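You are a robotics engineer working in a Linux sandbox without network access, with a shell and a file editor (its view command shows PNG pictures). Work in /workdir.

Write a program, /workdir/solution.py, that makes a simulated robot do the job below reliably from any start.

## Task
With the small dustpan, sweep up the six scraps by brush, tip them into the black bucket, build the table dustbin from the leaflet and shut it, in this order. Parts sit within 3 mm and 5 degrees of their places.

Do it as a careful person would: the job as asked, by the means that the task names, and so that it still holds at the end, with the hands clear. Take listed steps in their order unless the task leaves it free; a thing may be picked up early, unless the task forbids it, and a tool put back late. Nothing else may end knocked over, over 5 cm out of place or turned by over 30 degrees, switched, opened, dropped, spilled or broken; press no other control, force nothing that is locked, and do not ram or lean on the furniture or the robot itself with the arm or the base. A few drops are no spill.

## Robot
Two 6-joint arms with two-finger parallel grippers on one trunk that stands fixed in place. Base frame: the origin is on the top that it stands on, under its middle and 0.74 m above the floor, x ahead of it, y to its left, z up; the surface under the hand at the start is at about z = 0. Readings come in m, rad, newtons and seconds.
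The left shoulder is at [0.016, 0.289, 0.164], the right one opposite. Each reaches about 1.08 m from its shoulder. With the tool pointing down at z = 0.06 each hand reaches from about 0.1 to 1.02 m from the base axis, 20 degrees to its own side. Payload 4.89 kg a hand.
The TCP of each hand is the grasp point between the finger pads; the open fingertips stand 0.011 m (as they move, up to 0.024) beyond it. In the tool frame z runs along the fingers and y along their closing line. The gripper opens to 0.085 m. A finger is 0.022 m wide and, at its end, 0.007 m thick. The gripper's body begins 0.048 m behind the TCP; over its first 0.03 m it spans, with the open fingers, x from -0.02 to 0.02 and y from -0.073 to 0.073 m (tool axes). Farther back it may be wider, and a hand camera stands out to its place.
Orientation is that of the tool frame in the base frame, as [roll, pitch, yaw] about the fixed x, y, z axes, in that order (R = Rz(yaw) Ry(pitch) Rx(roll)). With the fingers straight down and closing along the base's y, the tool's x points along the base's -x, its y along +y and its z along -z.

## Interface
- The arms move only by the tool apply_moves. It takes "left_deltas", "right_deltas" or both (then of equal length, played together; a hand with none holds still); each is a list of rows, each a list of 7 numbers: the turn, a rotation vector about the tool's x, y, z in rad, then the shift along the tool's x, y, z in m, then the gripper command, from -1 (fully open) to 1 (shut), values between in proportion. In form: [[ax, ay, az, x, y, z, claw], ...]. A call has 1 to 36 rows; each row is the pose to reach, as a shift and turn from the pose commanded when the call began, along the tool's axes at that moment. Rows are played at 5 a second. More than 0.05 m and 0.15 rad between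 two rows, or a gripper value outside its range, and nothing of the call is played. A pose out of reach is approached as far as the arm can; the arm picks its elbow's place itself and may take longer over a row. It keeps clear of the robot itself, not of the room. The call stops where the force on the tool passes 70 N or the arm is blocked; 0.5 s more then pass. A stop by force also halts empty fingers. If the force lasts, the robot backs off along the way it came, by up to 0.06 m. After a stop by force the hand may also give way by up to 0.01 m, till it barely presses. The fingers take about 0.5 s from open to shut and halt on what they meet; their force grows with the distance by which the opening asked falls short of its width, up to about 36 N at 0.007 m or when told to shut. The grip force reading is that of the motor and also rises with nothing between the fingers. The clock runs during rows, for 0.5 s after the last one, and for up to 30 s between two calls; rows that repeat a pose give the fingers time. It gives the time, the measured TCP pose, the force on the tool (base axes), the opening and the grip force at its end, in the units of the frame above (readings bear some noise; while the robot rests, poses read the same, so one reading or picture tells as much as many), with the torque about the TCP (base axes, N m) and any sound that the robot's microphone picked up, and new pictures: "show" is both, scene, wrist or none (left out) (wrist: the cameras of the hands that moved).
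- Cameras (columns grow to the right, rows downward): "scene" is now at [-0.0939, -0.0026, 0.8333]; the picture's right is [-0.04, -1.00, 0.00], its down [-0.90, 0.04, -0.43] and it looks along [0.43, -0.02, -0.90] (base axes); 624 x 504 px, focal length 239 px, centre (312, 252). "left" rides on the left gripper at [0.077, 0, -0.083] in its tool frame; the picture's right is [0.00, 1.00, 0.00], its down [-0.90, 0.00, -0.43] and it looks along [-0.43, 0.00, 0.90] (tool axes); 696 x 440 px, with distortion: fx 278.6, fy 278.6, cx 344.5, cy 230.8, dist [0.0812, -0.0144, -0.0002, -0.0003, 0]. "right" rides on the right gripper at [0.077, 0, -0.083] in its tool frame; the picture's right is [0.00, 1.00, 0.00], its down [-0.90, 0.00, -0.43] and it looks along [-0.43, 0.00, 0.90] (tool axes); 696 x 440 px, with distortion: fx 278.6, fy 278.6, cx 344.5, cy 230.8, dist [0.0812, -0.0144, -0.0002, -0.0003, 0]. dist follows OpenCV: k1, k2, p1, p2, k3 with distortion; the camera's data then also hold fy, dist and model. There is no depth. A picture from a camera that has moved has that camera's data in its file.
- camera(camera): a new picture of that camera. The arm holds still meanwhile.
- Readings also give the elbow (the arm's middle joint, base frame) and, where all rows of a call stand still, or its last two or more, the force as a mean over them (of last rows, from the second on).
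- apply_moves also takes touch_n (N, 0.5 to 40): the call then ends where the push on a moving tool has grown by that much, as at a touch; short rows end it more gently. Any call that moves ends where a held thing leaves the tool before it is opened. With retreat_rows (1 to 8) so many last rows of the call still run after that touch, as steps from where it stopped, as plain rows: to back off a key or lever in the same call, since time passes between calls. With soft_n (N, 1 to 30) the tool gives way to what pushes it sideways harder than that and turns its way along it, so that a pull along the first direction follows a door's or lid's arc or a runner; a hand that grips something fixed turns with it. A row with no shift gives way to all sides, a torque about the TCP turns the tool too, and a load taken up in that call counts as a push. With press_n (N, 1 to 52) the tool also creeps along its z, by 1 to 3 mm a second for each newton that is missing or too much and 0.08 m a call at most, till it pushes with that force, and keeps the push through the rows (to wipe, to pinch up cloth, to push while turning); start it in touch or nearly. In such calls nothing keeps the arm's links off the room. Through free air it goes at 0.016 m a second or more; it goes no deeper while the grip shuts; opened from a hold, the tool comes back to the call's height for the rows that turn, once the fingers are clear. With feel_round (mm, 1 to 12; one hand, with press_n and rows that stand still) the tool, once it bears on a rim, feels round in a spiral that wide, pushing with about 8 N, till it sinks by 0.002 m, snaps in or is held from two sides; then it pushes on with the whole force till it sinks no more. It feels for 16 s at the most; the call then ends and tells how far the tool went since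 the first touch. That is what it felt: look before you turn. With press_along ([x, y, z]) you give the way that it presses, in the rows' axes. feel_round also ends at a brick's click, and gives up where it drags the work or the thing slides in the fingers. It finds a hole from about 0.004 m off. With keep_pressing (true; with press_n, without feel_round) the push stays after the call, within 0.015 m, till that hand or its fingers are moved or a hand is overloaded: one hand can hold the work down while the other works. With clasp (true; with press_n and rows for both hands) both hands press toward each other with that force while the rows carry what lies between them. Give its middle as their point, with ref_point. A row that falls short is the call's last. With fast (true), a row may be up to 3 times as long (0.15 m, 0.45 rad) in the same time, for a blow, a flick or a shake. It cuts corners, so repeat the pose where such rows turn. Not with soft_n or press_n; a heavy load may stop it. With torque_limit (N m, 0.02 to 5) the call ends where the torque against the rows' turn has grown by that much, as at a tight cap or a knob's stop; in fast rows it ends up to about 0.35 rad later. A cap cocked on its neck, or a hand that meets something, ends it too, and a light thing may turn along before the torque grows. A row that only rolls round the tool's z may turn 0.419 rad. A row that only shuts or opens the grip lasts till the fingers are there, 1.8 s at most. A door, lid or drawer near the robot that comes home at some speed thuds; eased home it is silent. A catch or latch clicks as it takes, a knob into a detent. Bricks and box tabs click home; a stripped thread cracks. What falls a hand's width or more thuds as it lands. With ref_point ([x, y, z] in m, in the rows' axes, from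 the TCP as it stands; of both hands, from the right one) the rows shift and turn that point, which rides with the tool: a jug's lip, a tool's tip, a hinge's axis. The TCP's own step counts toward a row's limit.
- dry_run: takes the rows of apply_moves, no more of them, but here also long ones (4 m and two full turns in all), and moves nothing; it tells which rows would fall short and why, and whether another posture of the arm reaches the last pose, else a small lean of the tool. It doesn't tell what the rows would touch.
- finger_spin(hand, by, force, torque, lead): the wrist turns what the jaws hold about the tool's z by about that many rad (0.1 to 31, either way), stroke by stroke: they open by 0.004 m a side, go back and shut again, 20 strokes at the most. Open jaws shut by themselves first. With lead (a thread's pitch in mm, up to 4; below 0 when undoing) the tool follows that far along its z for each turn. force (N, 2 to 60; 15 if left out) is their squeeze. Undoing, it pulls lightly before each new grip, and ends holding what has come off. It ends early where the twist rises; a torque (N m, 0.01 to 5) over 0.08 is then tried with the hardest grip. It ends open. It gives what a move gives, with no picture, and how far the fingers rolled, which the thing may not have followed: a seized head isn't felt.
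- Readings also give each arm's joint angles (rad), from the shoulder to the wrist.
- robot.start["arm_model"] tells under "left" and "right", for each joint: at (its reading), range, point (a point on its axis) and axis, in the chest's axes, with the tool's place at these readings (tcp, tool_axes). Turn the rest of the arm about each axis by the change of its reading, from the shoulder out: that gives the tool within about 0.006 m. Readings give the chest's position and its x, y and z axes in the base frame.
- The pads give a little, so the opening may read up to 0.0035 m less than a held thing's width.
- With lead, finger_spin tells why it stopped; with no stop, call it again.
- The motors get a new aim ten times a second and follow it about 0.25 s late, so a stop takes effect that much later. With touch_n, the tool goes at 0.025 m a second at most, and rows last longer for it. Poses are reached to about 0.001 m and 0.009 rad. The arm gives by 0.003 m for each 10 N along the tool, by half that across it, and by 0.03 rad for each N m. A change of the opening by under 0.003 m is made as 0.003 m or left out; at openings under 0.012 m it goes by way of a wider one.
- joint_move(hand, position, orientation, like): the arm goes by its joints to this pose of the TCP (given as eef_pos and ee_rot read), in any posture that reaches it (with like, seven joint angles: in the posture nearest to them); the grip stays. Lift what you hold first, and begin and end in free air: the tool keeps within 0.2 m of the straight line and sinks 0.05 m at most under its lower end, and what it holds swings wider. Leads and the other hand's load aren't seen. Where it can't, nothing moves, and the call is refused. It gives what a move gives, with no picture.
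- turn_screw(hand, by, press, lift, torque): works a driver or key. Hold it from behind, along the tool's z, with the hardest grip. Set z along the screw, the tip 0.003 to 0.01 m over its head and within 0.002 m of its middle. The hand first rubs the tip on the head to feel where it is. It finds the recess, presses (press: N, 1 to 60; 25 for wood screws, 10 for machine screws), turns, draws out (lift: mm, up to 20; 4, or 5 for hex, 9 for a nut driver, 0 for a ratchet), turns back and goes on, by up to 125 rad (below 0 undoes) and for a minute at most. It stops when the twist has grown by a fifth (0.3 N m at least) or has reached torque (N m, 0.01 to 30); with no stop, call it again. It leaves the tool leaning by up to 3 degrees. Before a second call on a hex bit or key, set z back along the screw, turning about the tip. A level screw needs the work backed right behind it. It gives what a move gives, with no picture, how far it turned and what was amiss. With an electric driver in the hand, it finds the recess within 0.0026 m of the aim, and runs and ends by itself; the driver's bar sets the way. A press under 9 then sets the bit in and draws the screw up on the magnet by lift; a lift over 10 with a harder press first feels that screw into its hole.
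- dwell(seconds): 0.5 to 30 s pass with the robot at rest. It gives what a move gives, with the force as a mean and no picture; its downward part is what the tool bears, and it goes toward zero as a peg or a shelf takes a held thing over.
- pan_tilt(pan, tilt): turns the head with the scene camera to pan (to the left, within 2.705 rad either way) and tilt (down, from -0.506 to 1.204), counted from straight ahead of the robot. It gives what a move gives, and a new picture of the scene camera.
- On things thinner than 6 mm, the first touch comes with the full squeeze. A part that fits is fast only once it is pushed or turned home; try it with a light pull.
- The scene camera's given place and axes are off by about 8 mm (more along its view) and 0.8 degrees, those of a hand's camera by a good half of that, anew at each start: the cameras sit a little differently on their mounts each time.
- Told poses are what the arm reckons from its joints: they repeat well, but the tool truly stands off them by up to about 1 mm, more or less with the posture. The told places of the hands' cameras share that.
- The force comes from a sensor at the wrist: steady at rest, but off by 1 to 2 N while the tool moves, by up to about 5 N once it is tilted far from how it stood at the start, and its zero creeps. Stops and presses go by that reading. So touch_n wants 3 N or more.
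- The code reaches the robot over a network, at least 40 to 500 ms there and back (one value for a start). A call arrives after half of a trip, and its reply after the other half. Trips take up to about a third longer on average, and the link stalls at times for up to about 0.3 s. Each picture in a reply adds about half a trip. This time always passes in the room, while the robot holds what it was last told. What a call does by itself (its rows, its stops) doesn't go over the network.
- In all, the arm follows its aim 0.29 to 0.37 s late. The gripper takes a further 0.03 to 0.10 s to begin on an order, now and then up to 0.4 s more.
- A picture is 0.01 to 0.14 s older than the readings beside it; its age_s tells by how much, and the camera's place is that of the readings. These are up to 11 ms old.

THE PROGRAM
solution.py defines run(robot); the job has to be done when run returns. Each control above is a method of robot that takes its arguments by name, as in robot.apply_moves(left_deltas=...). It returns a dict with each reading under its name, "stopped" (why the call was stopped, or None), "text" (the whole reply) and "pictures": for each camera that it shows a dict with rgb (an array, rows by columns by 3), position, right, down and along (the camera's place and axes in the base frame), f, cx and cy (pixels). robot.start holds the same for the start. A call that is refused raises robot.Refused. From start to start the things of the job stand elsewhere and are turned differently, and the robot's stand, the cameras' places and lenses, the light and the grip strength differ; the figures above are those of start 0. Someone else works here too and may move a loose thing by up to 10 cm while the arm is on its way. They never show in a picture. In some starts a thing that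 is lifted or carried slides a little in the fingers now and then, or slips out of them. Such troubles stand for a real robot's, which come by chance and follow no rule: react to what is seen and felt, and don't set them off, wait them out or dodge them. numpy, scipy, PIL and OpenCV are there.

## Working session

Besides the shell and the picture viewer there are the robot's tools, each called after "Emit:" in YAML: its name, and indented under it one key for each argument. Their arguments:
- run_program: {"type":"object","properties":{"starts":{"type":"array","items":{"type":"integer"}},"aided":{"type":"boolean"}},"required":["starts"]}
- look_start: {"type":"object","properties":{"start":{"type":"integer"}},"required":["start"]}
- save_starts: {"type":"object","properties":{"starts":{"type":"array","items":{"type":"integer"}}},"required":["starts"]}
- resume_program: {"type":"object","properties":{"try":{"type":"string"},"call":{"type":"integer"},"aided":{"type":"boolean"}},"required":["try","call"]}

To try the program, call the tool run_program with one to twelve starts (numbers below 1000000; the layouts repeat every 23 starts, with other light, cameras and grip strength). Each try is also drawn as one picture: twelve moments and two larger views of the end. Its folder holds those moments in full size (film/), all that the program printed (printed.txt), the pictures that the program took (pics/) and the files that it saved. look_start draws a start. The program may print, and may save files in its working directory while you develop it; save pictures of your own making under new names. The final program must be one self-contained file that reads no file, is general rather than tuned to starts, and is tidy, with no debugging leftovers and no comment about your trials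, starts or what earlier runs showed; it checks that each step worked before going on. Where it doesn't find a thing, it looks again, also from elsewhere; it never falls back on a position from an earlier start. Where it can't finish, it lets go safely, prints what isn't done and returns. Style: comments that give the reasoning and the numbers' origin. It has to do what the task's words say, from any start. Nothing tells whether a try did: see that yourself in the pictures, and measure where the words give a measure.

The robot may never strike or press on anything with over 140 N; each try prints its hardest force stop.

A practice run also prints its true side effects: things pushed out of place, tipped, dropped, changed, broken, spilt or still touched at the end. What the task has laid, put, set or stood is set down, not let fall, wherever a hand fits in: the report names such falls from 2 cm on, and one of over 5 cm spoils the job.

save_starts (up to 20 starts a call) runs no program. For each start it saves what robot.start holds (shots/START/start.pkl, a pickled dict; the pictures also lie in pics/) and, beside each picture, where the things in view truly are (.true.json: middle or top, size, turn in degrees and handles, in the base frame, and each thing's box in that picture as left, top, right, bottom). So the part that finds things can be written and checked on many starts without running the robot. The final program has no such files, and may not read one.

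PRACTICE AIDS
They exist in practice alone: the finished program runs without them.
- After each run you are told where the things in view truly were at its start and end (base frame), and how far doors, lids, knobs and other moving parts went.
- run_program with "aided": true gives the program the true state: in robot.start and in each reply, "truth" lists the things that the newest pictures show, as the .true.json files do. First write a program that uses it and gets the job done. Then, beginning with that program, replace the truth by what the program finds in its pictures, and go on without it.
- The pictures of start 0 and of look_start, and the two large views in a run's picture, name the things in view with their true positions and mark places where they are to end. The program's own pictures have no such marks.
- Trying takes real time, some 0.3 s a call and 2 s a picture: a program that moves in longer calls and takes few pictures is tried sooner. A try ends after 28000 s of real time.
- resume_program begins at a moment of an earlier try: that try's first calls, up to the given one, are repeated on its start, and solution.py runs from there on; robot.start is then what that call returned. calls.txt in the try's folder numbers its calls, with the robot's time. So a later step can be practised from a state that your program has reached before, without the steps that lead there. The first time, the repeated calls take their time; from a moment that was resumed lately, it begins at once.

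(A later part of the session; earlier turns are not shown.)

```bash
cd /workdir && cat src/10_geometry.py src/20_body.py src/30_rig.py
```

```text
import functools
import itertools
import math

import cv2
import numpy as np
from scipy import fft, ndimage, optimize
from scipy.spatial.transform import Rotation

HANDS = ("left", "right")
OTHER = {"left": "right", "right": "left"}
MM = 0.001
DEG = math.pi / 180
RANDOM = np.random.default_rng(0)


class Trouble(Exception):
    """A step did not work out; the text says what was seen or felt."""


# ---------------------------------------------------------------------------------------
# Geometry. A pose is a 4 x 4 matrix; lengths are in metres and angles in radians.
# ---------------------------------------------------------------------------------------

def shift(x=0.0, y=0.0, z=0.0):
    pose = np.eye(4)
    pose[:3, 3] = x, y, z
    return pose


def turn(x=0.0, y=0.0, z=0.0):
    """The turn with this rotation vector."""
    pose = np.eye(4)
    pose[:3, :3] = cv2.Rodrigues(np.array([x, y, z], float))[0]
    return pose


def flat(x, y, yaw, z=0.0):
    return shift(x, y, z) @ turn(z=yaw)


def nudge(six):
    """A small motion, given as a shift and a rotation vector."""
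    return shift(*six[:3]) @ turn(*six[3:])


def inverse(pose):
    return np.linalg.inv(pose)


def apply(pose, points):
    return np.asarray(points) @ pose[:3, :3].T + pose[:3, 3]


def rotvec(pose):
    return Rotation.from_matrix(pose[..., :3, :3]).as_rotvec()


def yaw_of(pose):
    return math.atan2(pose[1, 0] - pose[0, 1], pose[0, 0] + pose[1, 1])


def tilt_of(pose):
    return math.acos(np.clip(pose[2, 2], -1, 1))


def wrap(angle, period=2 * math.pi):
    return (angle + period / 2) % period - period / 2


def apart(a, b):
    """The distance and the angle between two poses."""
    return np.linalg.norm(a[:3, 3] - b[:3, 3]), np.linalg.norm(rotvec(inverse(a) @ b))


def line(a, b, step=0.02, angle_step=0.1):
    """Poses on the straight way from a (left out) to b."""
    distance, angle = apart(a, b)
    count = max(1, math.ceil(max(distance / step, angle / angle_step) - 1e-9))
    part = np.arange(1, count + 1)[:, None] / count
    poses = np.tile(np.eye(4), (count, 1, 1))
    poses[:, :3, :3] = a[:3, :3] @ Rotation.from_rotvec(part * rotvec(inverse(a) @ b)).as_matrix()
    poses[:, :3, 3] = a[:3, 3] + part * (b[:3, 3] - a[:3, 3])
    return poses


def lines(poses, step=0.02, angle_step=0.1):
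    return np.concatenate([line(a, b, step, angle_step) for a, b in zip(poses, poses[1:])])


def dot(a, b):
    return (a * b).sum(-1)


def norm(a):
    return np.sqrt(dot(a, a))


DOWN = np.diag([-1.0, 1.0, -1.0, 1.0])   # fingers down, closing along y, camera toward -x


# ---------------------------------------------------------------------------------------
# The robot's body. The link lengths are those of robot.start["arm_model"]; the left arm is
# the mirror image of the right one. The robot keeps clear only of itself, so the arms are
# modelled as chains of balls to keep them off the room and the things.
# ---------------------------------------------------------------------------------------

MIRROR = {"left": np.array([1.0, -1.0, 1.0]), "right": np.ones(3)}
SHOULDER = np.array([0.06, -0.42, 0.1638])
UPPER_ARM, FOREARM, SIDE_STEP, WRIST_LINK, HAND_LENGTH = 0.425, 0.392, 0.134, 0.1, 0.242
# Joint ranges less a reserve. The elbow is stopped by the upper arm at 2.78 rad, and both it
# and the fifth joint are kept off their stretched positions, where the arm is hard to steer.
JOINT_LOW = np.array([-2.9, -1.55, 0.30, -1.05, 0.35, -2.98])
JOINT_HIGH = np.array([2.9, 1.85, 2.75, 4.65, 2.79, 2.98])
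FULL_GAP = 0.085
UP = np.array([0.0, 0.0, 1.0])


def tip_reach(gap):
    """How far the fingertips stand beyond the TCP. The fingers swing on 57 mm links, from
    11 mm when open to 24 mm when shut."""
    return math.sqrt(0.0571 ** 2 - (gap / 2 - 0.0049) ** 2) - 0.0325


def joints(hand, poses):
    """Joint angles for tool poses (elbow up), and how far each lies inside the ranges."""
    x, z = poses[:, :3, 0] * MIRROR[hand], poses[:, :3, 2] * MIRROR[hand]
    wrist = poses[:, :3, 3] * MIRROR[hand] - HAND_LENGTH * z - SHOULDER
    radius = np.maximum(np.hypot(wrist[:, 0], wrist[:, 1]), SIDE_STEP)
    q1 = np.arctan2(wrist[:, 1], wrist[:, 0]) - np.arcsin(SIDE_STEP / radius)
    ahead = np.stack([np.cos(q1), np.sin(q1), 0 * q1], 1)
    inward = np.cross(UP, ahead)
    link = np.cross(z, inward)
    q5 = np.arctan2(norm(link), dot(z, inward))
    link /= norm(link)[:, None] + 1e-12
    out, high = dot(wrist - WRIST_LINK * link, ahead), (wrist - WRIST_LINK * link)[:, 2]
    cosine = (out ** 2 + high ** 2 - UPPER_ARM ** 2 - FOREARM ** 2) / (2 * UPPER_ARM * FOREARM)
    q3 = np.arccos(np.clip(cosine, -1, 1))
    q2 = np.arctan2(out, high) - np.arctan2(FOREARM * np.sin(q3), UPPER_ARM + FOREARM * np.cos(q3))
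    q4 = q2 + q3 + np.arctan2(link[:, 2], dot(link, ahead))
    q6 = np.arctan2(-dot(x, np.cross(z, link)), -dot(x, link))
    angles = np.stack([q1, q2, q3, q4, q5, q6], 1)
    reserve = np.minimum(angles - JOINT_LOW, JOINT_HIGH - angles).min(1)
    return angles, np.minimum(reserve, 10 * (radius - SIDE_STEP - 0.015))


def arm_balls(hand, poses, angles):
    """Centres (pose, ball, xyz) and radii of the balls round the arm's links, base first."""
    q1, q2, q3 = angles[:, :1], angles[:, 1:2], angles[:, 2:3]
    ahead = np.concatenate([np.cos(q1), np.sin(q1), 0 * q1], 1)
    inward = np.cross(UP, ahead)
    shoulder = SHOULDER + 0 * ahead
    elbow = shoulder + UPPER_ARM * (np.sin(q2) * ahead + np.cos(q2) * UP)
    joint4 = elbow + FOREARM * (np.sin(q2 + q3) * ahead + np.cos(q2 + q3) * UP)
    z = poses[:, :3, 2] * MIRROR[hand]
    wrist = poses[:, :3, 3] * MIRROR[hand] - HAND_LENGTH * z
    links = ((shoulder - 0.15 * UP, shoulder + 0.02 * UP, 0.064, 4),
             (shoulder + 0.05 * inward, shoulder + 0.158 * inward, 0.06, 5),
             (shoulder + 0.138 * inward, elbow + 0.138 * inward, 0.053, 11),
             (elbow + 0.02 * inward, elbow + 0.147 * inward, 0.058, 4),
             (elbow + 0.007 * inward, joint4 + 0.007 * inward, 0.042, 10),
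             (joint4 - 0.013 * inward, joint4 + 0.127 * inward, 0.043, 4),
             (joint4 + SIDE_STEP * inward, wrist, 0.043, 3),
             (wrist - 0.02 * z, wrist + 0.13 * z, 0.043, 6))
    centres = [a[:, None] + (b - a)[:, None] * np.linspace(0, 1, n)[:, None] for a, b, _, n in links]
    radii = np.concatenate([np.full(n, radius) for _, _, radius, n in links])
    return np.concatenate(centres, 1) * MIRROR[hand], radii


LOWER_ARM = slice(0, 20)     # base, shoulder and upper arm among the arm's balls
FOREARM_BALLS = slice(24, 31)
WRIST_BALLS = slice(38, 47)


def hand_balls(gap):
    """Balls (x, y, z, radius) round the gripper and its camera, in the tool frame."""
    tip, face = tip_reach(gap), gap / 2
    balls = [(0, 0, -0.098, 0.036), (0, 0.026, -0.088, 0.024), (0, -0.026, -0.088, 0.024),
             (0.077, 0, -0.095, 0.026), (0.05, 0, -0.112, 0.022)]
    for side in (-1, 1):
        for back in (0.0035, 0.009, 0.015):       # the pad: 22 mm wide and 7 mm thick
            balls += [(x, side * (face + 0.0035), tip - back, 0.0038) for x in (-0.008, -0.003, 0.003, 0.008)]
        for x in (-1, 1):                         # the links behind the pad bulge outward
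            balls += [(x * 0.0055, side * (face + 0.006), tip - 0.024, 0.006),
                      (x * 0.0055, side * (face + 0.007), tip - 0.034, 0.007),
                      (x * 0.010, side * (face + 0.009), tip - 0.046, 0.009),
                      (x * 0.007, side * (face + 0.023), tip - 0.052, 0.009),
                      (x * 0.007, side * (0.4 * face + 0.043), 0.5 * tip - 0.062, 0.012),
                      (x * 0.007, side * 0.054, 1.5 * tip - 0.102, 0.014)]
    return np.array(balls)


# The camera mast: its foot at the origin, and the pole 0.1 m behind that.
MAST = np.array([(0, 0, 0.01, 0.052), (0, 0, 0.05, 0.05), (-0.05, 0, 0.07, 0.035)]
                + [(-0.1, 0, z, 0.028) for z in np.arange(0.08, 0.85, 0.04)])


def carried(poses, balls):
    """Centres (pose, ball, xyz) of balls that ride with the tool."""
    return balls[:, :3] @ poses[:, :3, :3].transpose(0, 2, 1) + poses[:, None, :3, 3]


def ball_gaps(a, a_radii, b, b_radii):
    """For each pose the least gap between two sets of balls; b may be the same for all poses."""
    square = dot(a, a)[..., :, None] + dot(b, b)[..., None, :] - 2 * a @ np.swapaxes(b, -1, -2)
    return (np.sqrt(np.maximum(square, 0)) - a_radii[:, None] - b_radii).min((-1, -2))


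def swing(hand, a, b, winding=0):
    """Poses from a (left out) to b, along which the base joint turns one way only, so that
    the low shoulder sweeps no farther than it does at the ends. The tool turns about the
    vertical (winding adds full turns to that), which keeps a level load level."""
    ends = np.stack([a, b])
    q1 = joints(hand, ends)[0][:, 0]
    wrist = (ends[:, :3, 3] - HAND_LENGTH * ends[:, :3, 2]) * MIRROR[hand] - SHOULDER
    out = np.sqrt(np.maximum(dot(wrist[:, :2], wrist[:, :2]) - SIDE_STEP ** 2, 0))
    yaw = yaw_of(b @ inverse(a)) + 2 * math.pi * winding
    lean = rotvec(inverse(a) @ turn(z=-yaw) @ b)
    way = math.hypot(np.ptp(q1) * (out.max() + 0.1), norm(wrist[1] - wrist[0])) + HAND_LENGTH * norm(lean)
    count = max(2, math.ceil(max(way / 0.02, math.hypot(yaw, norm(lean)) / 0.05)))
    part = np.arange(1, count + 1) / count
    q, r, high = (v[0] + part * (v[1] - v[0]) for v in (q1, out, wrist[:, 2]))
    centre = np.stack([r * np.cos(q) - SIDE_STEP * np.sin(q), r * np.sin(q) + SIDE_STEP * np.cos(q), high], 1)
    poses = np.tile(np.eye(4), (count, 1, 1))
    poses[:, :3, :3] = (Rotation.from_rotvec(part[:, None] * yaw * UP).as_matrix() @ a[:3, :3]
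                        @ Rotation.from_rotvec(part[:, None] * lean).as_matrix())
    poses[:, :3, 3] = (centre + SHOULDER) * MIRROR[hand] + HAND_LENGTH * poses[:, :3, 2]
    poses[-1] = b
    return poses


# ---------------------------------------------------------------------------------------
# Driving the robot.
# ---------------------------------------------------------------------------------------

def mount_as_told():
    """The hand camera (x right, y down, z along) in the tool frame, as the task gives it."""
    return shift(0.077, 0, -0.083) @ turn(y=-CAMERA_LEAN) @ turn(z=math.pi / 2)


CAMERA_LEAN = math.atan2(0.43, 0.903)


class Rig:
    """Keeps the commanded poses, since rows count from those and not from the readings."""

    def __init__(self, robot):
        self.robot = robot
        self.reading = robot.start
        self.aim = {hand: self.pose(hand) for hand in HANDS}
        self.claw = {hand: -1.0 for hand in HANDS}
        self.mount = {hand: mount_as_told() for hand in HANDS}
        self.heard = []

    def pose(self, hand):
        pose = shift(*self.reading[hand + "_eef_pos"])
        pose[:3, :3] = Rotation.from_euler("xyz", self.reading[hand + "_ee_rot"]).as_matrix()
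        return pose

    def gap(self, hand):
        return self.reading[hand + "_finger_gap"]

    def force(self, hand):
        return np.array(self.reading[hand + "_force"])

    def rows(self, hand, poses, start=None):
        steps = inverse(self.aim[hand] if start is None else start) @ np.asarray(poses)
        return np.column_stack([rotvec(steps), steps[:, :3, 3], np.full(len(steps), self.claw[hand])]).tolist()

    def note(self, reply):
        self.reading = reply
        self.heard += [text for text in reply["text"].lower().splitlines() if text.startswith("sound")]
        return reply["stopped"]

    def play(self, hand, poses, **options):
        """Plays one row a pose. Returns why the robot stopped, or None."""
        for first in range(0, len(poses), 36):
            chunk = poses[first:first + 36]
            stopped = self.note(self.robot.apply_moves(**{hand + "_deltas": self.rows(hand, chunk)}, **options))
            if stopped:
                self.aim[hand] = self.pose(hand)
                return stopped
            self.aim[hand] = chunk[-1].copy()
        return None

    def follow(self, hand, path, pace=1.0, **options):
        """Runs along a path at this share of the top speed (a row may be 0.05 m and 0.15 rad),
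        with a soft start and stop."""
        path = np.concatenate([self.aim[hand][None], path])
        steps = inverse(path[:-1]) @ path[1:]
        cost = np.maximum(norm(steps[:, :3, 3]) / 0.047, norm(rotvec(steps)) / 0.14) / pace
        clock = np.concatenate([[0], np.cumsum(cost + 1e-9)])
        count = math.ceil(clock[-1]) + (2 if clock[-1] > 1.5 else 0)
        speed = np.minimum(1, np.minimum(np.arange(1, count + 1), np.arange(count, 0, -1)) / 2.5)
        rows = []
        for at in np.cumsum(speed) / speed.sum() * clock[-1]:
            i = min(np.searchsorted(clock, at, side="right") - 1, len(steps) - 1)
            part = (at - clock[i]) / (clock[i + 1] - clock[i])
            rows.append(path[i] @ nudge(part * np.concatenate([steps[i, :3, 3], rotvec(steps[i])])))
        return self.play(hand, rows, **options)

    def glide(self, hand, goal, pace=1.0, **options):
        return self.follow(hand, goal[None], pace, **options)

    def rest(self, hand, rows=1):
        return self.play(hand, [self.aim[hand]] * rows)

    def grip(self, hand, gap):
        """Asks for this opening; 0 is the hardest grip."""
        self.claw[hand] = float(np.clip(1 - 2 * gap / FULL_GAP, -1, 1))
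        self.rest(hand, 3)
        return self.gap(hand)
```

```bash
cd /workdir && cat src/40_shapes.py src/41_parts.py
```

```text
# ---------------------------------------------------------------------------------------
# Shapes. One model of each thing serves both to keep clear of it and to find it in pictures.
# ---------------------------------------------------------------------------------------

class Prism:
    """A prism over a rounded rectangle, given in mm; with a wall it is a tube, and with a taper
    its foot is set in by that much. Its role is "solid", "plain" (a solid whose edges are given
    apart) or "recess" (only its upper rim counts)."""

    def __init__(self, wide, deep, low, high, x=0, y=0, corner=0, wall=0, taper=0, frame=np.eye(4), role="solid"):
        self.frame = frame @ shift(x * MM, y * MM, (low + high) / 2 * MM)
        self.half = np.array([wide, deep, high - low]) * MM / 2
        self.corner, self.wall, self.taper, self.role = corner * MM, wall * MM, taper * MM, role

    def outline(self, inset, step):
        """Points round the section, and the outward normals there."""
        radius, (a, b) = max(self.corner - inset, 0), self.half[:2] - inset
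        points, normals = [], []
        for quarter in range(4):
            c, s = math.cos(quarter * math.pi / 2), math.sin(quarter * math.pi / 2)
            side = spread(2 * (b - radius), step) * 2 * (b - radius) - (b - radius)
            arc = spread(radius * math.pi / 2, step) * math.pi / 2
            normal = np.array([(1, 0)] * len(side) + [(math.cos(t), math.sin(t)) for t in arc]).reshape(-1, 2)
            centre = np.array([(a - radius, t) for t in side] + [(a - radius, b - radius)] * len(arc)).reshape(-1, 2)
            spin = np.array([[c, s, 0], [-s, c, 0]])
            points.append((centre + radius * normal) @ spin)
            normals.append(normal @ spin)
            a, b = b, a
        return np.concatenate(points), np.concatenate(normals)

    def skin(self, step):
        """Points on the sides, with the corners among them."""
        rings = []
        for z in np.linspace(-1, 1, 2 + int(self.half[2] / 0.015)):
            inset = self.taper * (1 - z) / 2
            reach = self.half[:2] - inset - (1 - math.sqrt(0.5)) * max(self.corner - inset, 0)
            corners = [(x * reach[0], y * reach[1], 0) for x in (-1, 1) for y in (-1, 1)]
            rings.append(np.concatenate([self.outline(inset, step)[0], corners]) + z * self.half[2] * UP)
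        return apply(self.frame, np.concatenate(rings))

    def edges(self, step):
        """Rows of a point, the edge's direction, a point that must be in free air for the
        edge to exist, and a normal if the edge is only the outline of a rounded corner."""
        rows = []
        for inset, out in ((0, 1), (self.wall, -1))[:2 if self.wall else 1]:
            for end in (1,) if self.role == "recess" else (1, -1):
                points, normals = self.outline(inset + self.taper * (end < 0), step)
                rim = points + end * self.half[2] * UP
                free = rim + (MM * UP if self.role == "recess" else 0.7 * MM * out * normals - 0.3 * MM * end * UP)
                rows.append(np.hstack([rim, np.cross(UP, normals), free, 0 * rim]))
        rounded = self.corner > 2 * MM
        for angle in np.arange(4, 360, 8) * DEG if rounded else np.arange(45, 360, 90) * DEG:
            normal = np.array([math.cos(angle), math.sin(angle), 0])
            top = np.sign(normal) * (self.half - self.corner) + self.corner * normal + self.half[2] * UP
            rise = 2 * self.half[2] * UP + self.taper * normal
            facing = rounded * np.cross(np.cross(UP, normal), rise) / norm(rise)
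            for part in spread(2 * self.half[2], step) if self.role != "recess" else ():
                point = top - part * rise
                rows.append(np.concatenate([point, rise / norm(rise), point + 0.7 * MM * normal, facing])[None])
        rows = np.concatenate(rows).reshape(-1, 4, 3) @ self.frame[:3, :3].T
        rows[:, ::2] += self.frame[:3, 3]
        return rows


def spread(length, step):
    """Even fractions along a length, about a step apart."""
    count = round(length / step)
    return (np.arange(count) + 0.5) / max(count, 1)


class Shape:
    """A union of prisms. Strokes are further edges, as lists of corner points in mm."""

    def __init__(self, prisms, strokes=(), step=0.004):
        solids = [prism for prism in prisms if prism.role != "recess"]
        into = inverse(np.array([prism.frame for prism in solids]))
        self.axes = into[:, :3, :3].transpose(2, 1, 0).reshape(3, -1).astype("f4")
        self.origins = into[:, :3, 3].T.astype("f4")
        self.half = np.array([prism.half for prism in solids], "f4").T
        self.corner = np.array([prism.corner for prism in solids], "f4")
        self.wall = np.array([prism.wall or 9.0 for prism in solids], "f4")
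        self.slope = np.array([prism.taper / prism.half[2] / 2 for prism in solids], "f4")
        self.footprints = [prism.skin(min(2 * step, 0.012)) for prism in solids]
        rows = [prism.edges(step) for prism in prisms if prism.role != "plain"]
        for stroke in strokes:
            for a, b in itertools.pairwise(np.array(stroke, float) * MM):
                rows += [[(a + t * (b - a), (b - a) / norm(b - a), UP, 0 * UP)] for t in spread(norm(b - a), step)]
        rows = np.concatenate(rows) if rows else np.zeros((0, 4, 3))
        self.points, self.tangents, _, self.normals = rows[self.distance(rows[:, 2]) > 0].transpose(1, 0, 2)
        self.skin = np.concatenate(self.footprints)
        both = np.concatenate([self.skin, self.points])
        self.low, self.high = both.min(0), both.max(0)
        self.middle = (self.low + self.high) / 2
        self.radius = norm(both - self.middle).max() + 0.003

    def distance(self, points):
        """Signed distance of points, given in the shape's frame."""
        local = (points.astype("f4") @ self.axes).reshape(len(points), 3, len(self.wall)) + self.origins
        x, y, z = (np.abs(local) - self.half).transpose(1, 0, 2)
        inset = self.slope * np.clip(self.half[2] - local[:, 2], 0, 2 * self.half[2])
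        across = outside(x + self.corner, y + self.corner) - self.corner + inset
        return outside(np.maximum(across, -self.wall - across), z).min(1)


def outside(a, b):
    """Signed distance from the corner a <= 0, b <= 0."""
    return np.sqrt(np.maximum(a, 0) ** 2 + np.maximum(b, 0) ** 2) + np.minimum(np.maximum(a, b), 0)


def mirrored(stroke):
    return [stroke, [(-x, y, z) for x, y, z in stroke]]


# The parts, measured in close pictures. Each has its origin in the middle of its foot.
PLINTH = Shape([Prism(130, 110, 0, 12, corner=22), Prism(120, 100, 12, 22, corner=17, wall=4, taper=-1),
                Prism(112, 80, 12, 20.5), Prism(30, 30, 12, 20.5, corner=15, role="recess")]
               + [Prism(27.5, 62, 12, 20.5, x=x, role="recess") for x in (-38.25, 38.25)])
LYING = shift(z=0.0125) @ turn(x=math.pi / 2)
ROLL = Shape([Prism(25, 25, -30, 30, corner=12.5, frame=LYING),
              Prism(25, 25, -12, 12, corner=12.5, frame=LYING)], step=0.002)
POD = Shape([Prism(28, 28, 0, 24, corner=14, taper=2)], step=0.002)
SHELL = Shape([Prism(130, 110, 0, 138, corner=22, wall=3), Prism(137, 117, 124, 128, corner=25, wall=4),
               Prism(126, 106, 30, 34, corner=20, wall=12)], step=0.006)
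BUCKET = Shape([Prism(118, 98, 0, 114, corner=17, wall=3, taper=5), Prism(106, 86, 0, 3, corner=10, role="plain"),
                Prism(104, 84, 0, 3, corner=9, role="recess")], step=0.006)
HOOP = Shape([Prism(128.5, 108.5, 0, 12, corner=22, wall=4.2)])
# The collar's hinge is on its +y side. The tenons are named after the clips that go on them,
# as the leaflet's view from the front has them; a clip's +x points away from the bin.
TENONS = {"hook": flat(-0.084, 0, math.pi), "comb": flat(0.084, 0, 0), "label": flat(0, -0.076, -math.pi / 2)}
COLLAR = Shape([Prism(138, 118, 0, 26, corner=25, wall=3), Prism(134, 114, 26, 30, corner=23, wall=13, taper=-2)]
               + [Prism(26, 35, 2, 5, x=-4, frame=frame) for frame in TENONS.values()]
               + [Prism(3.5, 16, 5, 20.5, taper=-1, frame=frame) for frame in TENONS.values()]
               + [Prism(12, 8, 30, 36, x=x, y=54, role="plain") for x in (-36, 36)])
HINGE = shift(0, 0.054, 0.032)
LID_OPEN = 95.5 * DEG
LID = Shape([Prism(124, 101, -2, 1, y=-52.5, corner=18), Prism(36, 18, -2, 1, y=-112)], step=0.006)
CLIP = [Prism(14, 30, 0, 22), Prism(8.5, 20, -1, 0, frame=turn(x=math.pi), role="recess")]     # with its slot
COMB = Shape(CLIP + [Prism(15, 2.8, 13.5, 21.5, x=14.5, y=y) for y in np.linspace(-13.5, 13.5, 6)], step=0.002)
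HOOK = Shape(CLIP + [Prism(17, 5, 13.5, 17, x=15.5, y=y) for y in (-11, 11)]
             + [Prism(4, 5, 17, 24, x=22, y=y) for y in (-11, 11)], step=0.002)
LABEL = Shape(CLIP + [Prism(2.6, 42, 2, 22, x=8.3)], [[(-7, -15, 16.5), (-7, 15, 16.5)]], step=0.002)
# The dustpan's origin is the middle of its lip, and its handle points along +y.
SLOPE = shift(0, 0.055, 0.034) @ turn(x=math.atan2(28, 52))
PAN = Shape([Prism(110, 81, 0, 3, y=60.5, role="plain"), Prism(110, 3, 0, 40, y=99.5, role="plain"),
             Prism(110, 20, -0.5, 0, y=10.5, frame=turn(x=0.14), role="plain"), Prism(17.5, 68, 25.5, 38, y=135, corner=2)]
            + [prism for x in (-53.5, 53.5) for prism in (
                Prism(3, 46, 0, 35, x=x, y=78, role="plain"), Prism(3, 27, 0, 20, x=x, y=42, role="plain"),
                Prism(3, 57, -6, 0, x=x, y=-28.5, frame=SLOPE, role="plain"))],
            mirrored([(0, 0, 0), (55, 0, 0), (55, 101, 0), (0, 101, 0)])
            + mirrored([(55, 3, 6), (55, 55, 34), (55, 101, 40), (0, 101, 40)])
            + mirrored([(52, 3, 6), (52, 55, 34), (52, 98, 40), (0, 98, 40)])
            + mirrored([(0, 20, 3), (52, 20, 3), (52, 98, 3), (0, 98, 3)])
            + mirrored([(55, 101, 0), (55, 101, 40)]))
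BRUSH = Shape([Prism(84, 33.5, 31, 53, corner=4), Prism(77, 28, 0, 31, taper=1)], step=0.003)
SCRAP = Shape([Prism(22, 22, 0, 13, corner=11)])
# The table has walls 20 mm behind its far and left edges.
TABLE = Shape([Prism(800, 1300, -20, 0, role="recess"), Prism(200, 1600, 0, 1000, x=515, role="plain"),
               Prism(1200, 200, 0, 1000, y=765, role="plain")], step=0.012)
# The leaflet stands like a tent, with its printed side toward -x.
LEAFLET = Shape([Prism(20, 420, -280, 0, x=side * -10, frame=shift(z=0.265) @ turn(y=-side * 0.345), role="plain")
                 for side in (-1, 1)] + [Prism(204, 440, -3, -2, role="plain")],
                [[(-96, -210, 0), (-96, 210, 0), (0, 210, 265), (0, -210, 265), (-96, -210, 0)]], step=0.008)


def gripper_shape(gap):
    """What the hand's own camera sees of the fingers: the pads and the links behind them."""
    tip, face = tip_reach(gap) / MM, gap / 2 / MM
    return Shape([Prism(wide, deep, tip - back, tip - front, y=side * (face + off + deep / 2), role="plain")
                  for side in (-1, 1) for wide, deep, back, front, off in
                  ((23, 8.5, 39, -0.5, -0.3), (18, 12, 45, 4, 4), (30, 22, 70, 30, 3), (42, 50, 100, 42, 6))])
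```

```bash
cd /workdir && cat src/50_sight.py src/52_calibration.py
```

```text
# ---------------------------------------------------------------------------------------
# Things and pictures.
# ---------------------------------------------------------------------------------------

class Thing:
    """A shape at a pose. Riders are the things that move with it."""

    def __init__(self, name, shape, pose=None):
        self.name, self.shape, self.pose = name, shape, pose
        self.riders = []

    def group(self):
        return [self] + [thing for rider in self.riders for thing in rider.group()]

    def move(self, motion):
        for thing in self.group():
            thing.pose = motion @ thing.pose

    def put(self, pose):
        if self.pose is None:
            self.pose = np.eye(4)
        self.move(pose @ inverse(self.pose))

    def middle(self):
        return apply(self.pose, self.shape.middle)

    def lowest(self):
        return apply(self.pose, self.shape.skin)[:, 2].min()

    def distance(self, points):
        return self.shape.distance(apply(inverse(self.pose), points))


def distance_to(things, points, within):
    """Distance of points (..., xyz) from the nearest thing, exact up to the given distance."""
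    flat_points = points.reshape(-1, 3)
    least = np.full(len(flat_points), within, "f4")
    for thing in things:
        local = (flat_points - thing.pose[:3, 3]) @ thing.pose[:3, :3]
        near = np.flatnonzero(((local > thing.shape.low - within) & (local < thing.shape.high + within)).all(1))
        if len(near):
            least[near] = np.minimum(least[near], thing.shape.distance(local[near]))
    return least.reshape(points.shape[:-1])


def hidden(points, eye, things):
    """Which of the points the things hide from an eye; found by stepping along the rays."""
    length = norm(eye - points)
    rays = (eye - points) / length[:, None]
    result = np.zeros(len(points), bool)
    for thing in things:
        along = dot(thing.middle() - points, rays)
        chord = np.sqrt(np.maximum(thing.shape.radius ** 2 - dot(thing.middle() - points, thing.middle() - points) + along ** 2, 0))
        at, end = np.maximum(along - chord, 1.2 * MM), np.minimum(along + chord, length)
        start, way = apply(inverse(thing.pose), points), rays @ thing.pose[:3, :3]
        for count in range(30):
            live = np.flatnonzero((at < end) & ~result)
            if not len(live):
                break
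            gap = thing.shape.distance(start[live] + at[live, None] * way[live])
            result[live] = gap < -0.05 * MM
            at[live] += np.maximum(gap, min(0.6 + 0.3 * count, 2.5) * MM)
    return result


class View:
    """A picture with its camera (x right, y down, z along), the fingers in front of it and the
    balls (x, y, z, radius) round the rest of the robot."""

    def __init__(self, picture, camera, fingers, body=()):
        self.rgb, self.camera, self.fingers, self.body = picture["rgb"], camera, [fingers], body
        self.lens = np.array([[picture["f"], 0, picture["cx"]], [0, picture.get("fy", picture["f"]), picture["cy"]], [0, 0, 1]])
        self.bend = np.array(picture.get("dist", [0.0] * 5), float)

    def tones(self):
        """Brightness and two colour axes as logarithms, so that shade changes only the first."""
        if self.rgb is None:
            return None
        red, green, blue = cv2.split(np.log(cv2.GaussianBlur(self.rgb.astype("f4"), (0, 0), 0.7) + 12))
        return cv2.merge([(red + 2 * green + blue) / 4, red - green, (red + green) / 2 - blue])

    def free(self):
        """The pixels that the fingers leave free, with 8 px to spare."""
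        coarse = np.stack(np.meshgrid(*(np.arange(2, size, 4) for size in self.rgb.shape[1::-1])), -1)
        far = apply(self.camera, 0.25 * self.rays(coarse))
        covered = hidden(far, self.camera[:3, 3], self.fingers).reshape(coarse.shape[:2]).astype("u1")
        return 1 - cv2.resize(cv2.dilate(covered, np.ones((5, 5))), self.rgb.shape[1::-1])

    def bare(self):
        """The free pixels that show no other part of the robot either."""
        coarse = np.stack(np.meshgrid(*(np.arange(2, size, 4) for size in self.rgb.shape[1::-1])), -1)
        centres = apply(inverse(self.camera), self.body[:, :3])
        along = np.maximum(self.rays(coarse) @ centres.T, 0)
        covered = (dot(centres, centres) - along ** 2 < (self.body[:, 3] + 0.012) ** 2).any(1)
        return self.free * (1 - cv2.resize(covered.reshape(coarse.shape[:2]).astype("u1"), self.rgb.shape[1::-1]))

    def table_tint(self):
        """Most of what lies before the robot at table height is bare table."""
        pixels = self.pixels(np.mgrid[0:0.55:0.01, -0.5:0.5:0.01, 0:1].T.reshape(-1, 3))
        columns, rows = pixels[self.inside(pixels)].astype(int).T
        return np.median(self.tones[rows, columns, 1:][self.bare[rows, columns] > 0], 0)

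    def pixels(self, points):
        """Where points show; those behind the camera get a place far outside the picture."""
        x, y, z = np.moveaxis((points - self.camera[:3, 3]) @ self.camera[:3, :3], -1, 0)
        x, y = x / np.maximum(z, 1e-4), y / np.maximum(z, 1e-4)
        k1, k2, p1, p2 = self.bend[:4]
        r2 = np.minimum(x * x + y * y, 3)
        gain = 1 + k1 * r2 + k2 * r2 * r2
        bent = np.stack([x * gain + 2 * p1 * x * y + p2 * (r2 + 2 * x * x), y * gain + p1 * (r2 + 2 * y * y) + 2 * p2 * x * y], -1)
        return np.where(z[..., None] > 0.01, bent * np.diag(self.lens)[:2] + self.lens[:2, 2], -1e4)

    def inside(self, pixels, border=4):
        return ((pixels > border) & (pixels < np.array(self.rgb.shape[1::-1]) - 1 - border)).all(-1)

    def rays(self, pixels):
        """Unit directions, in the camera's frame, through these pixels."""
        plane = cv2.undistortPoints(np.asarray(pixels, float).reshape(-1, 1, 2), self.lens, self.bend)[:, 0]
        rays = np.column_stack([plane, np.ones(len(plane))])
        return rays / norm(rays)[:, None]

    def edges(self, group, others):
        """The points and directions of the group's edges that this view can see."""
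        eye, points, tangents = self.camera[:3, 3], [], []
        for thing in group:
            point, normal = apply(thing.pose, thing.shape.points), thing.shape.normals @ thing.pose[:3, :3].T
            tangent = thing.shape.tangents @ thing.pose[:3, :3].T
            across = np.cross(tangent, eye - point)
            # A rounded corner makes an edge only where the ray grazes it (its lines are 8 degrees apart).
            keep = np.abs(dot(normal, eye - point)) < math.sin(4 * DEG) * norm(across)
            keep &= self.inside(self.pixels(point)) & (norm(across) > 0.25 * norm(eye - point))
            points.append(point[keep])
            tangents.append(tangent[keep])
        points, tangents = np.concatenate(points), np.concatenate(tangents)
        seen = ~hidden(points, eye, group + [thing for thing in others if thing not in group] + self.fingers)
        return points[seen], tangents[seen]


def sample(image, pixels, order=cv2.INTER_LINEAR):
    return cv2.remap(image, pixels.astype("f4"), None, order, borderMode=cv2.BORDER_REPLICATE)


PROFILE_STEP = 0.5    # pixels between the samples across an edge
FAINT_EDGE = 0.025    # the change of tone a pixel that counts half: some four times the grain


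def edge_profiles(view, points, tangents, frame, reach):
    """For each edge point: the picture's edges across it, as weighted peaks, and how many
    pixels the point goes across its edge with each of the frame's six motions."""
    pixels = view.pixels(points)
    along = view.pixels(points + 1e-4 * tangents) - pixels
    along /= norm(along)[:, None] + 1e-12
    across = along[:, ::-1] * [1, -1]
    slope = np.stack([dot(view.pixels(points + 1e-4 * axis) - pixels, across) / 1e-4 for axis in frame[:3, :3].T], 1)
    levers = np.hstack([slope, np.cross(apply(inverse(frame), points), slope)])
    offsets = np.arange(-reach - 2, reach + 3) * PROFILE_STEP
    spots = pixels[:, None] + offsets[:, None] * across[:, None]
    tones = sum(sample(view.tones, spots + side * along[:, None], cv2.INTER_CUBIC) for side in (-1.2, 0, 1.2)) / 3
    change = norm(tones[:, 2:] - tones[:, :-2])
    before, here, after = change[:, :-2], change[:, 1:-1], change[:, 2:]
    weights = np.where((here > before) & (here >= after), here ** 2 / (here ** 2 + FAINT_EDGE ** 2), 0)
    places = offsets[2:-2] + PROFILE_STEP * np.clip((after - before) / (2 * (2 * here - before - after) + 1e-9), -0.5, 0.5)
    return weights, places, levers


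def best_motion(weights, places, levers, doubt, search):
    """The motion, in units of doubt, that lays the most edge points on edges of the picture:
    first by drawing many and narrowing down on the best, then by least squares."""
    levers, reach, rows = levers * doubt, weights.shape[1] // 2, np.arange(len(weights))
    motion, scatter = np.zeros(6), np.eye(6)
    for _ in range(6 if search else 0):
        blur = np.clip(0.3 * np.sqrt(np.mean(dot(levers @ scatter, levers @ scatter))), 0.6, 3.0)
        bell = -0.5 * (np.arange(-int(4 * blur), int(4 * blur) + 1)[None] * PROFILE_STEP / blur) ** 2
        worth = np.exp(ndimage.grey_dilation(np.log(weights + 1e-3), structure=bell, mode="nearest"))
        worth -= worth.mean(1, keepdims=True)
        worth[:, [0, -1]] = 0
        drawn = motion + RANDOM.standard_normal((400, 6)) @ scatter.T
        drawn[0] = motion
        some = rows[::1 + len(rows) // 500]
        column = np.clip(np.rint(drawn @ levers[some].T / PROFILE_STEP).astype(int) + reach, 0, 2 * reach)
        order = np.argsort(0.003 * dot(drawn, drawn) - worth[some, column].mean(1))
        motion, elite = drawn[order[0]], drawn[order[:30]] - drawn[order[0]]
        scatter = np.linalg.cholesky(elite.T @ elite / len(elite) + 1e-6 * np.eye(6))
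    for blur in (1.0, 0.8, 0.7, 0.6, 0.6):
        misses = places - (levers @ motion)[:, None]
        support = weights * np.exp(-0.5 * (misses / blur) ** 2)
        nearest = support.argmax(1)
        weight, miss = support[rows, nearest], misses[rows, nearest]
        # Neighbouring points err alike, so that ten of them count as one reading good to 0.5 px.
        normal = 0.4 * levers.T @ (weight[:, None] * levers) + np.eye(6)
        motion = motion + np.linalg.solve(normal, 0.4 * levers.T @ (weight * miss) - motion)
    return motion * doubt, weight


def fit(thing, views, others, doubt, frame=None, rounds=3):
    """Moves a thing, with its riders, to where its edges lie on those of the pictures. The doubt
    tells how far off it may be along and about the frame's axes (upright at its middle, if
    none is given). Returns the share of its visible edges that were met, and their count."""
    frame = shift(*thing.middle()) if frame is None else frame
    doubt, share, count = np.array(doubt, float), 0.0, 0
    for number in range(rounds):
        seen = [(view, *view.edges(thing.group(), others)) for view in views]
        seen = [entry for entry in seen if len(entry[1]) > 5]
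        if not seen:
            return 0.0, 0
        nearest = min(norm(view.camera[:3, 3] - points).min() for view, points, _ in seen)
        swing_px = 280 / nearest * (doubt[:3].max() + thing.shape.radius * doubt[3:].max())
        reach = int(np.clip(2 * swing_px, 4, 40) / PROFILE_STEP)
        found = [edge_profiles(view, points, tangents, frame, reach) for view, points, tangents in seen]
        motion, weight = best_motion(*(np.concatenate(part) for part in zip(*found)), doubt, search=number < 2)
        thing.move(frame @ nudge(motion) @ inverse(frame))
        frame = frame @ nudge(motion)
        doubt, share, count = doubt * 0.4, weight.mean(), len(weight)
    return share, count


def features(view):
    """SIFT points as rays in the camera's frame, and their descriptors."""
    grey = cv2.resize(cv2.cvtColor(view.rgb, cv2.COLOR_RGB2GRAY), None, fx=2, fy=2, interpolation=cv2.INTER_CUBIC)
    free = cv2.resize(view.free, grey.shape[::-1])
    spots, marks = cv2.SIFT_create(contrastThreshold=0.01, enable_precise_upscale=True).detectAndCompute(grey, free)
    rays = view.rays((np.array([spot.pt for spot in spots]) + 0.5) / 2 - 0.5)
    return rays, np.sqrt(marks / marks.sum(1, keepdims=True))


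def mount_error(views):
    """How a hand camera sits off its told place: the small motion that makes the rays to the
    same spot meet, over all pairs of its pictures."""
    found = [features(view) for view in views]
    pairs, rays = [], []
    for i, j in itertools.combinations(range(len(views)), 2):
        likeness = found[i][1] @ found[j][1].T
        order, rows = np.argsort(-likeness, 1), np.arange(len(likeness))
        # Lowe's ratio test (0.8, here squared), and each must be the other's best match.
        sure = (1 - likeness[rows, order[:, 0]] < 0.64 * (1 - likeness[rows, order[:, 1]]))
        sure &= likeness.argmax(0)[order[:, 0]] == rows
        pairs += [(i, j)] * sure.sum()
        rays.append(np.stack([found[i][0][sure], found[j][0][order[sure, 0]]], 1))
    cameras, rays = np.array([view.camera for view in views])[np.array(pairs)], np.concatenate(rays)

    def meet(six):
        """By how many pixels each pair of rays misses, and how far along the first one."""
        moved = cameras @ nudge(six)
        a, b = np.einsum("nkij,nkj->kni", moved[..., :3, :3], rays)
        base, normal = moved[:, 1, :3, 3] - moved[:, 0, :3, 3], np.cross(a, b)
        miss = 280 * dot(base, normal) / np.hypot(norm(np.cross(base, a)), norm(np.cross(base, b)))
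        depth = dot(np.cross(base, b), normal) / (dot(normal, normal) + 1e-12)
        return miss, depth, moved[:, 0, 2, 3] + depth * a[:, 2]

    error = np.zeros(6)
    miss, depth, height = meet(error)
    likely = (np.abs(miss) < 10) & (depth > 0.08) & (depth < 1) & (height > -0.02) & (height < 0.28)
    doubt = np.repeat([0.005, 0.008], 3)      # as the task states it for the hands' cameras
    for scale in (3, 1, 0.5, 0.3):
        error = optimize.least_squares(lambda six: np.concatenate([meet(six)[0][likely], 0.1 * six / doubt]), error,
                                       loss="cauchy", f_scale=scale, x_scale=MM).x
    return nudge(error)
```

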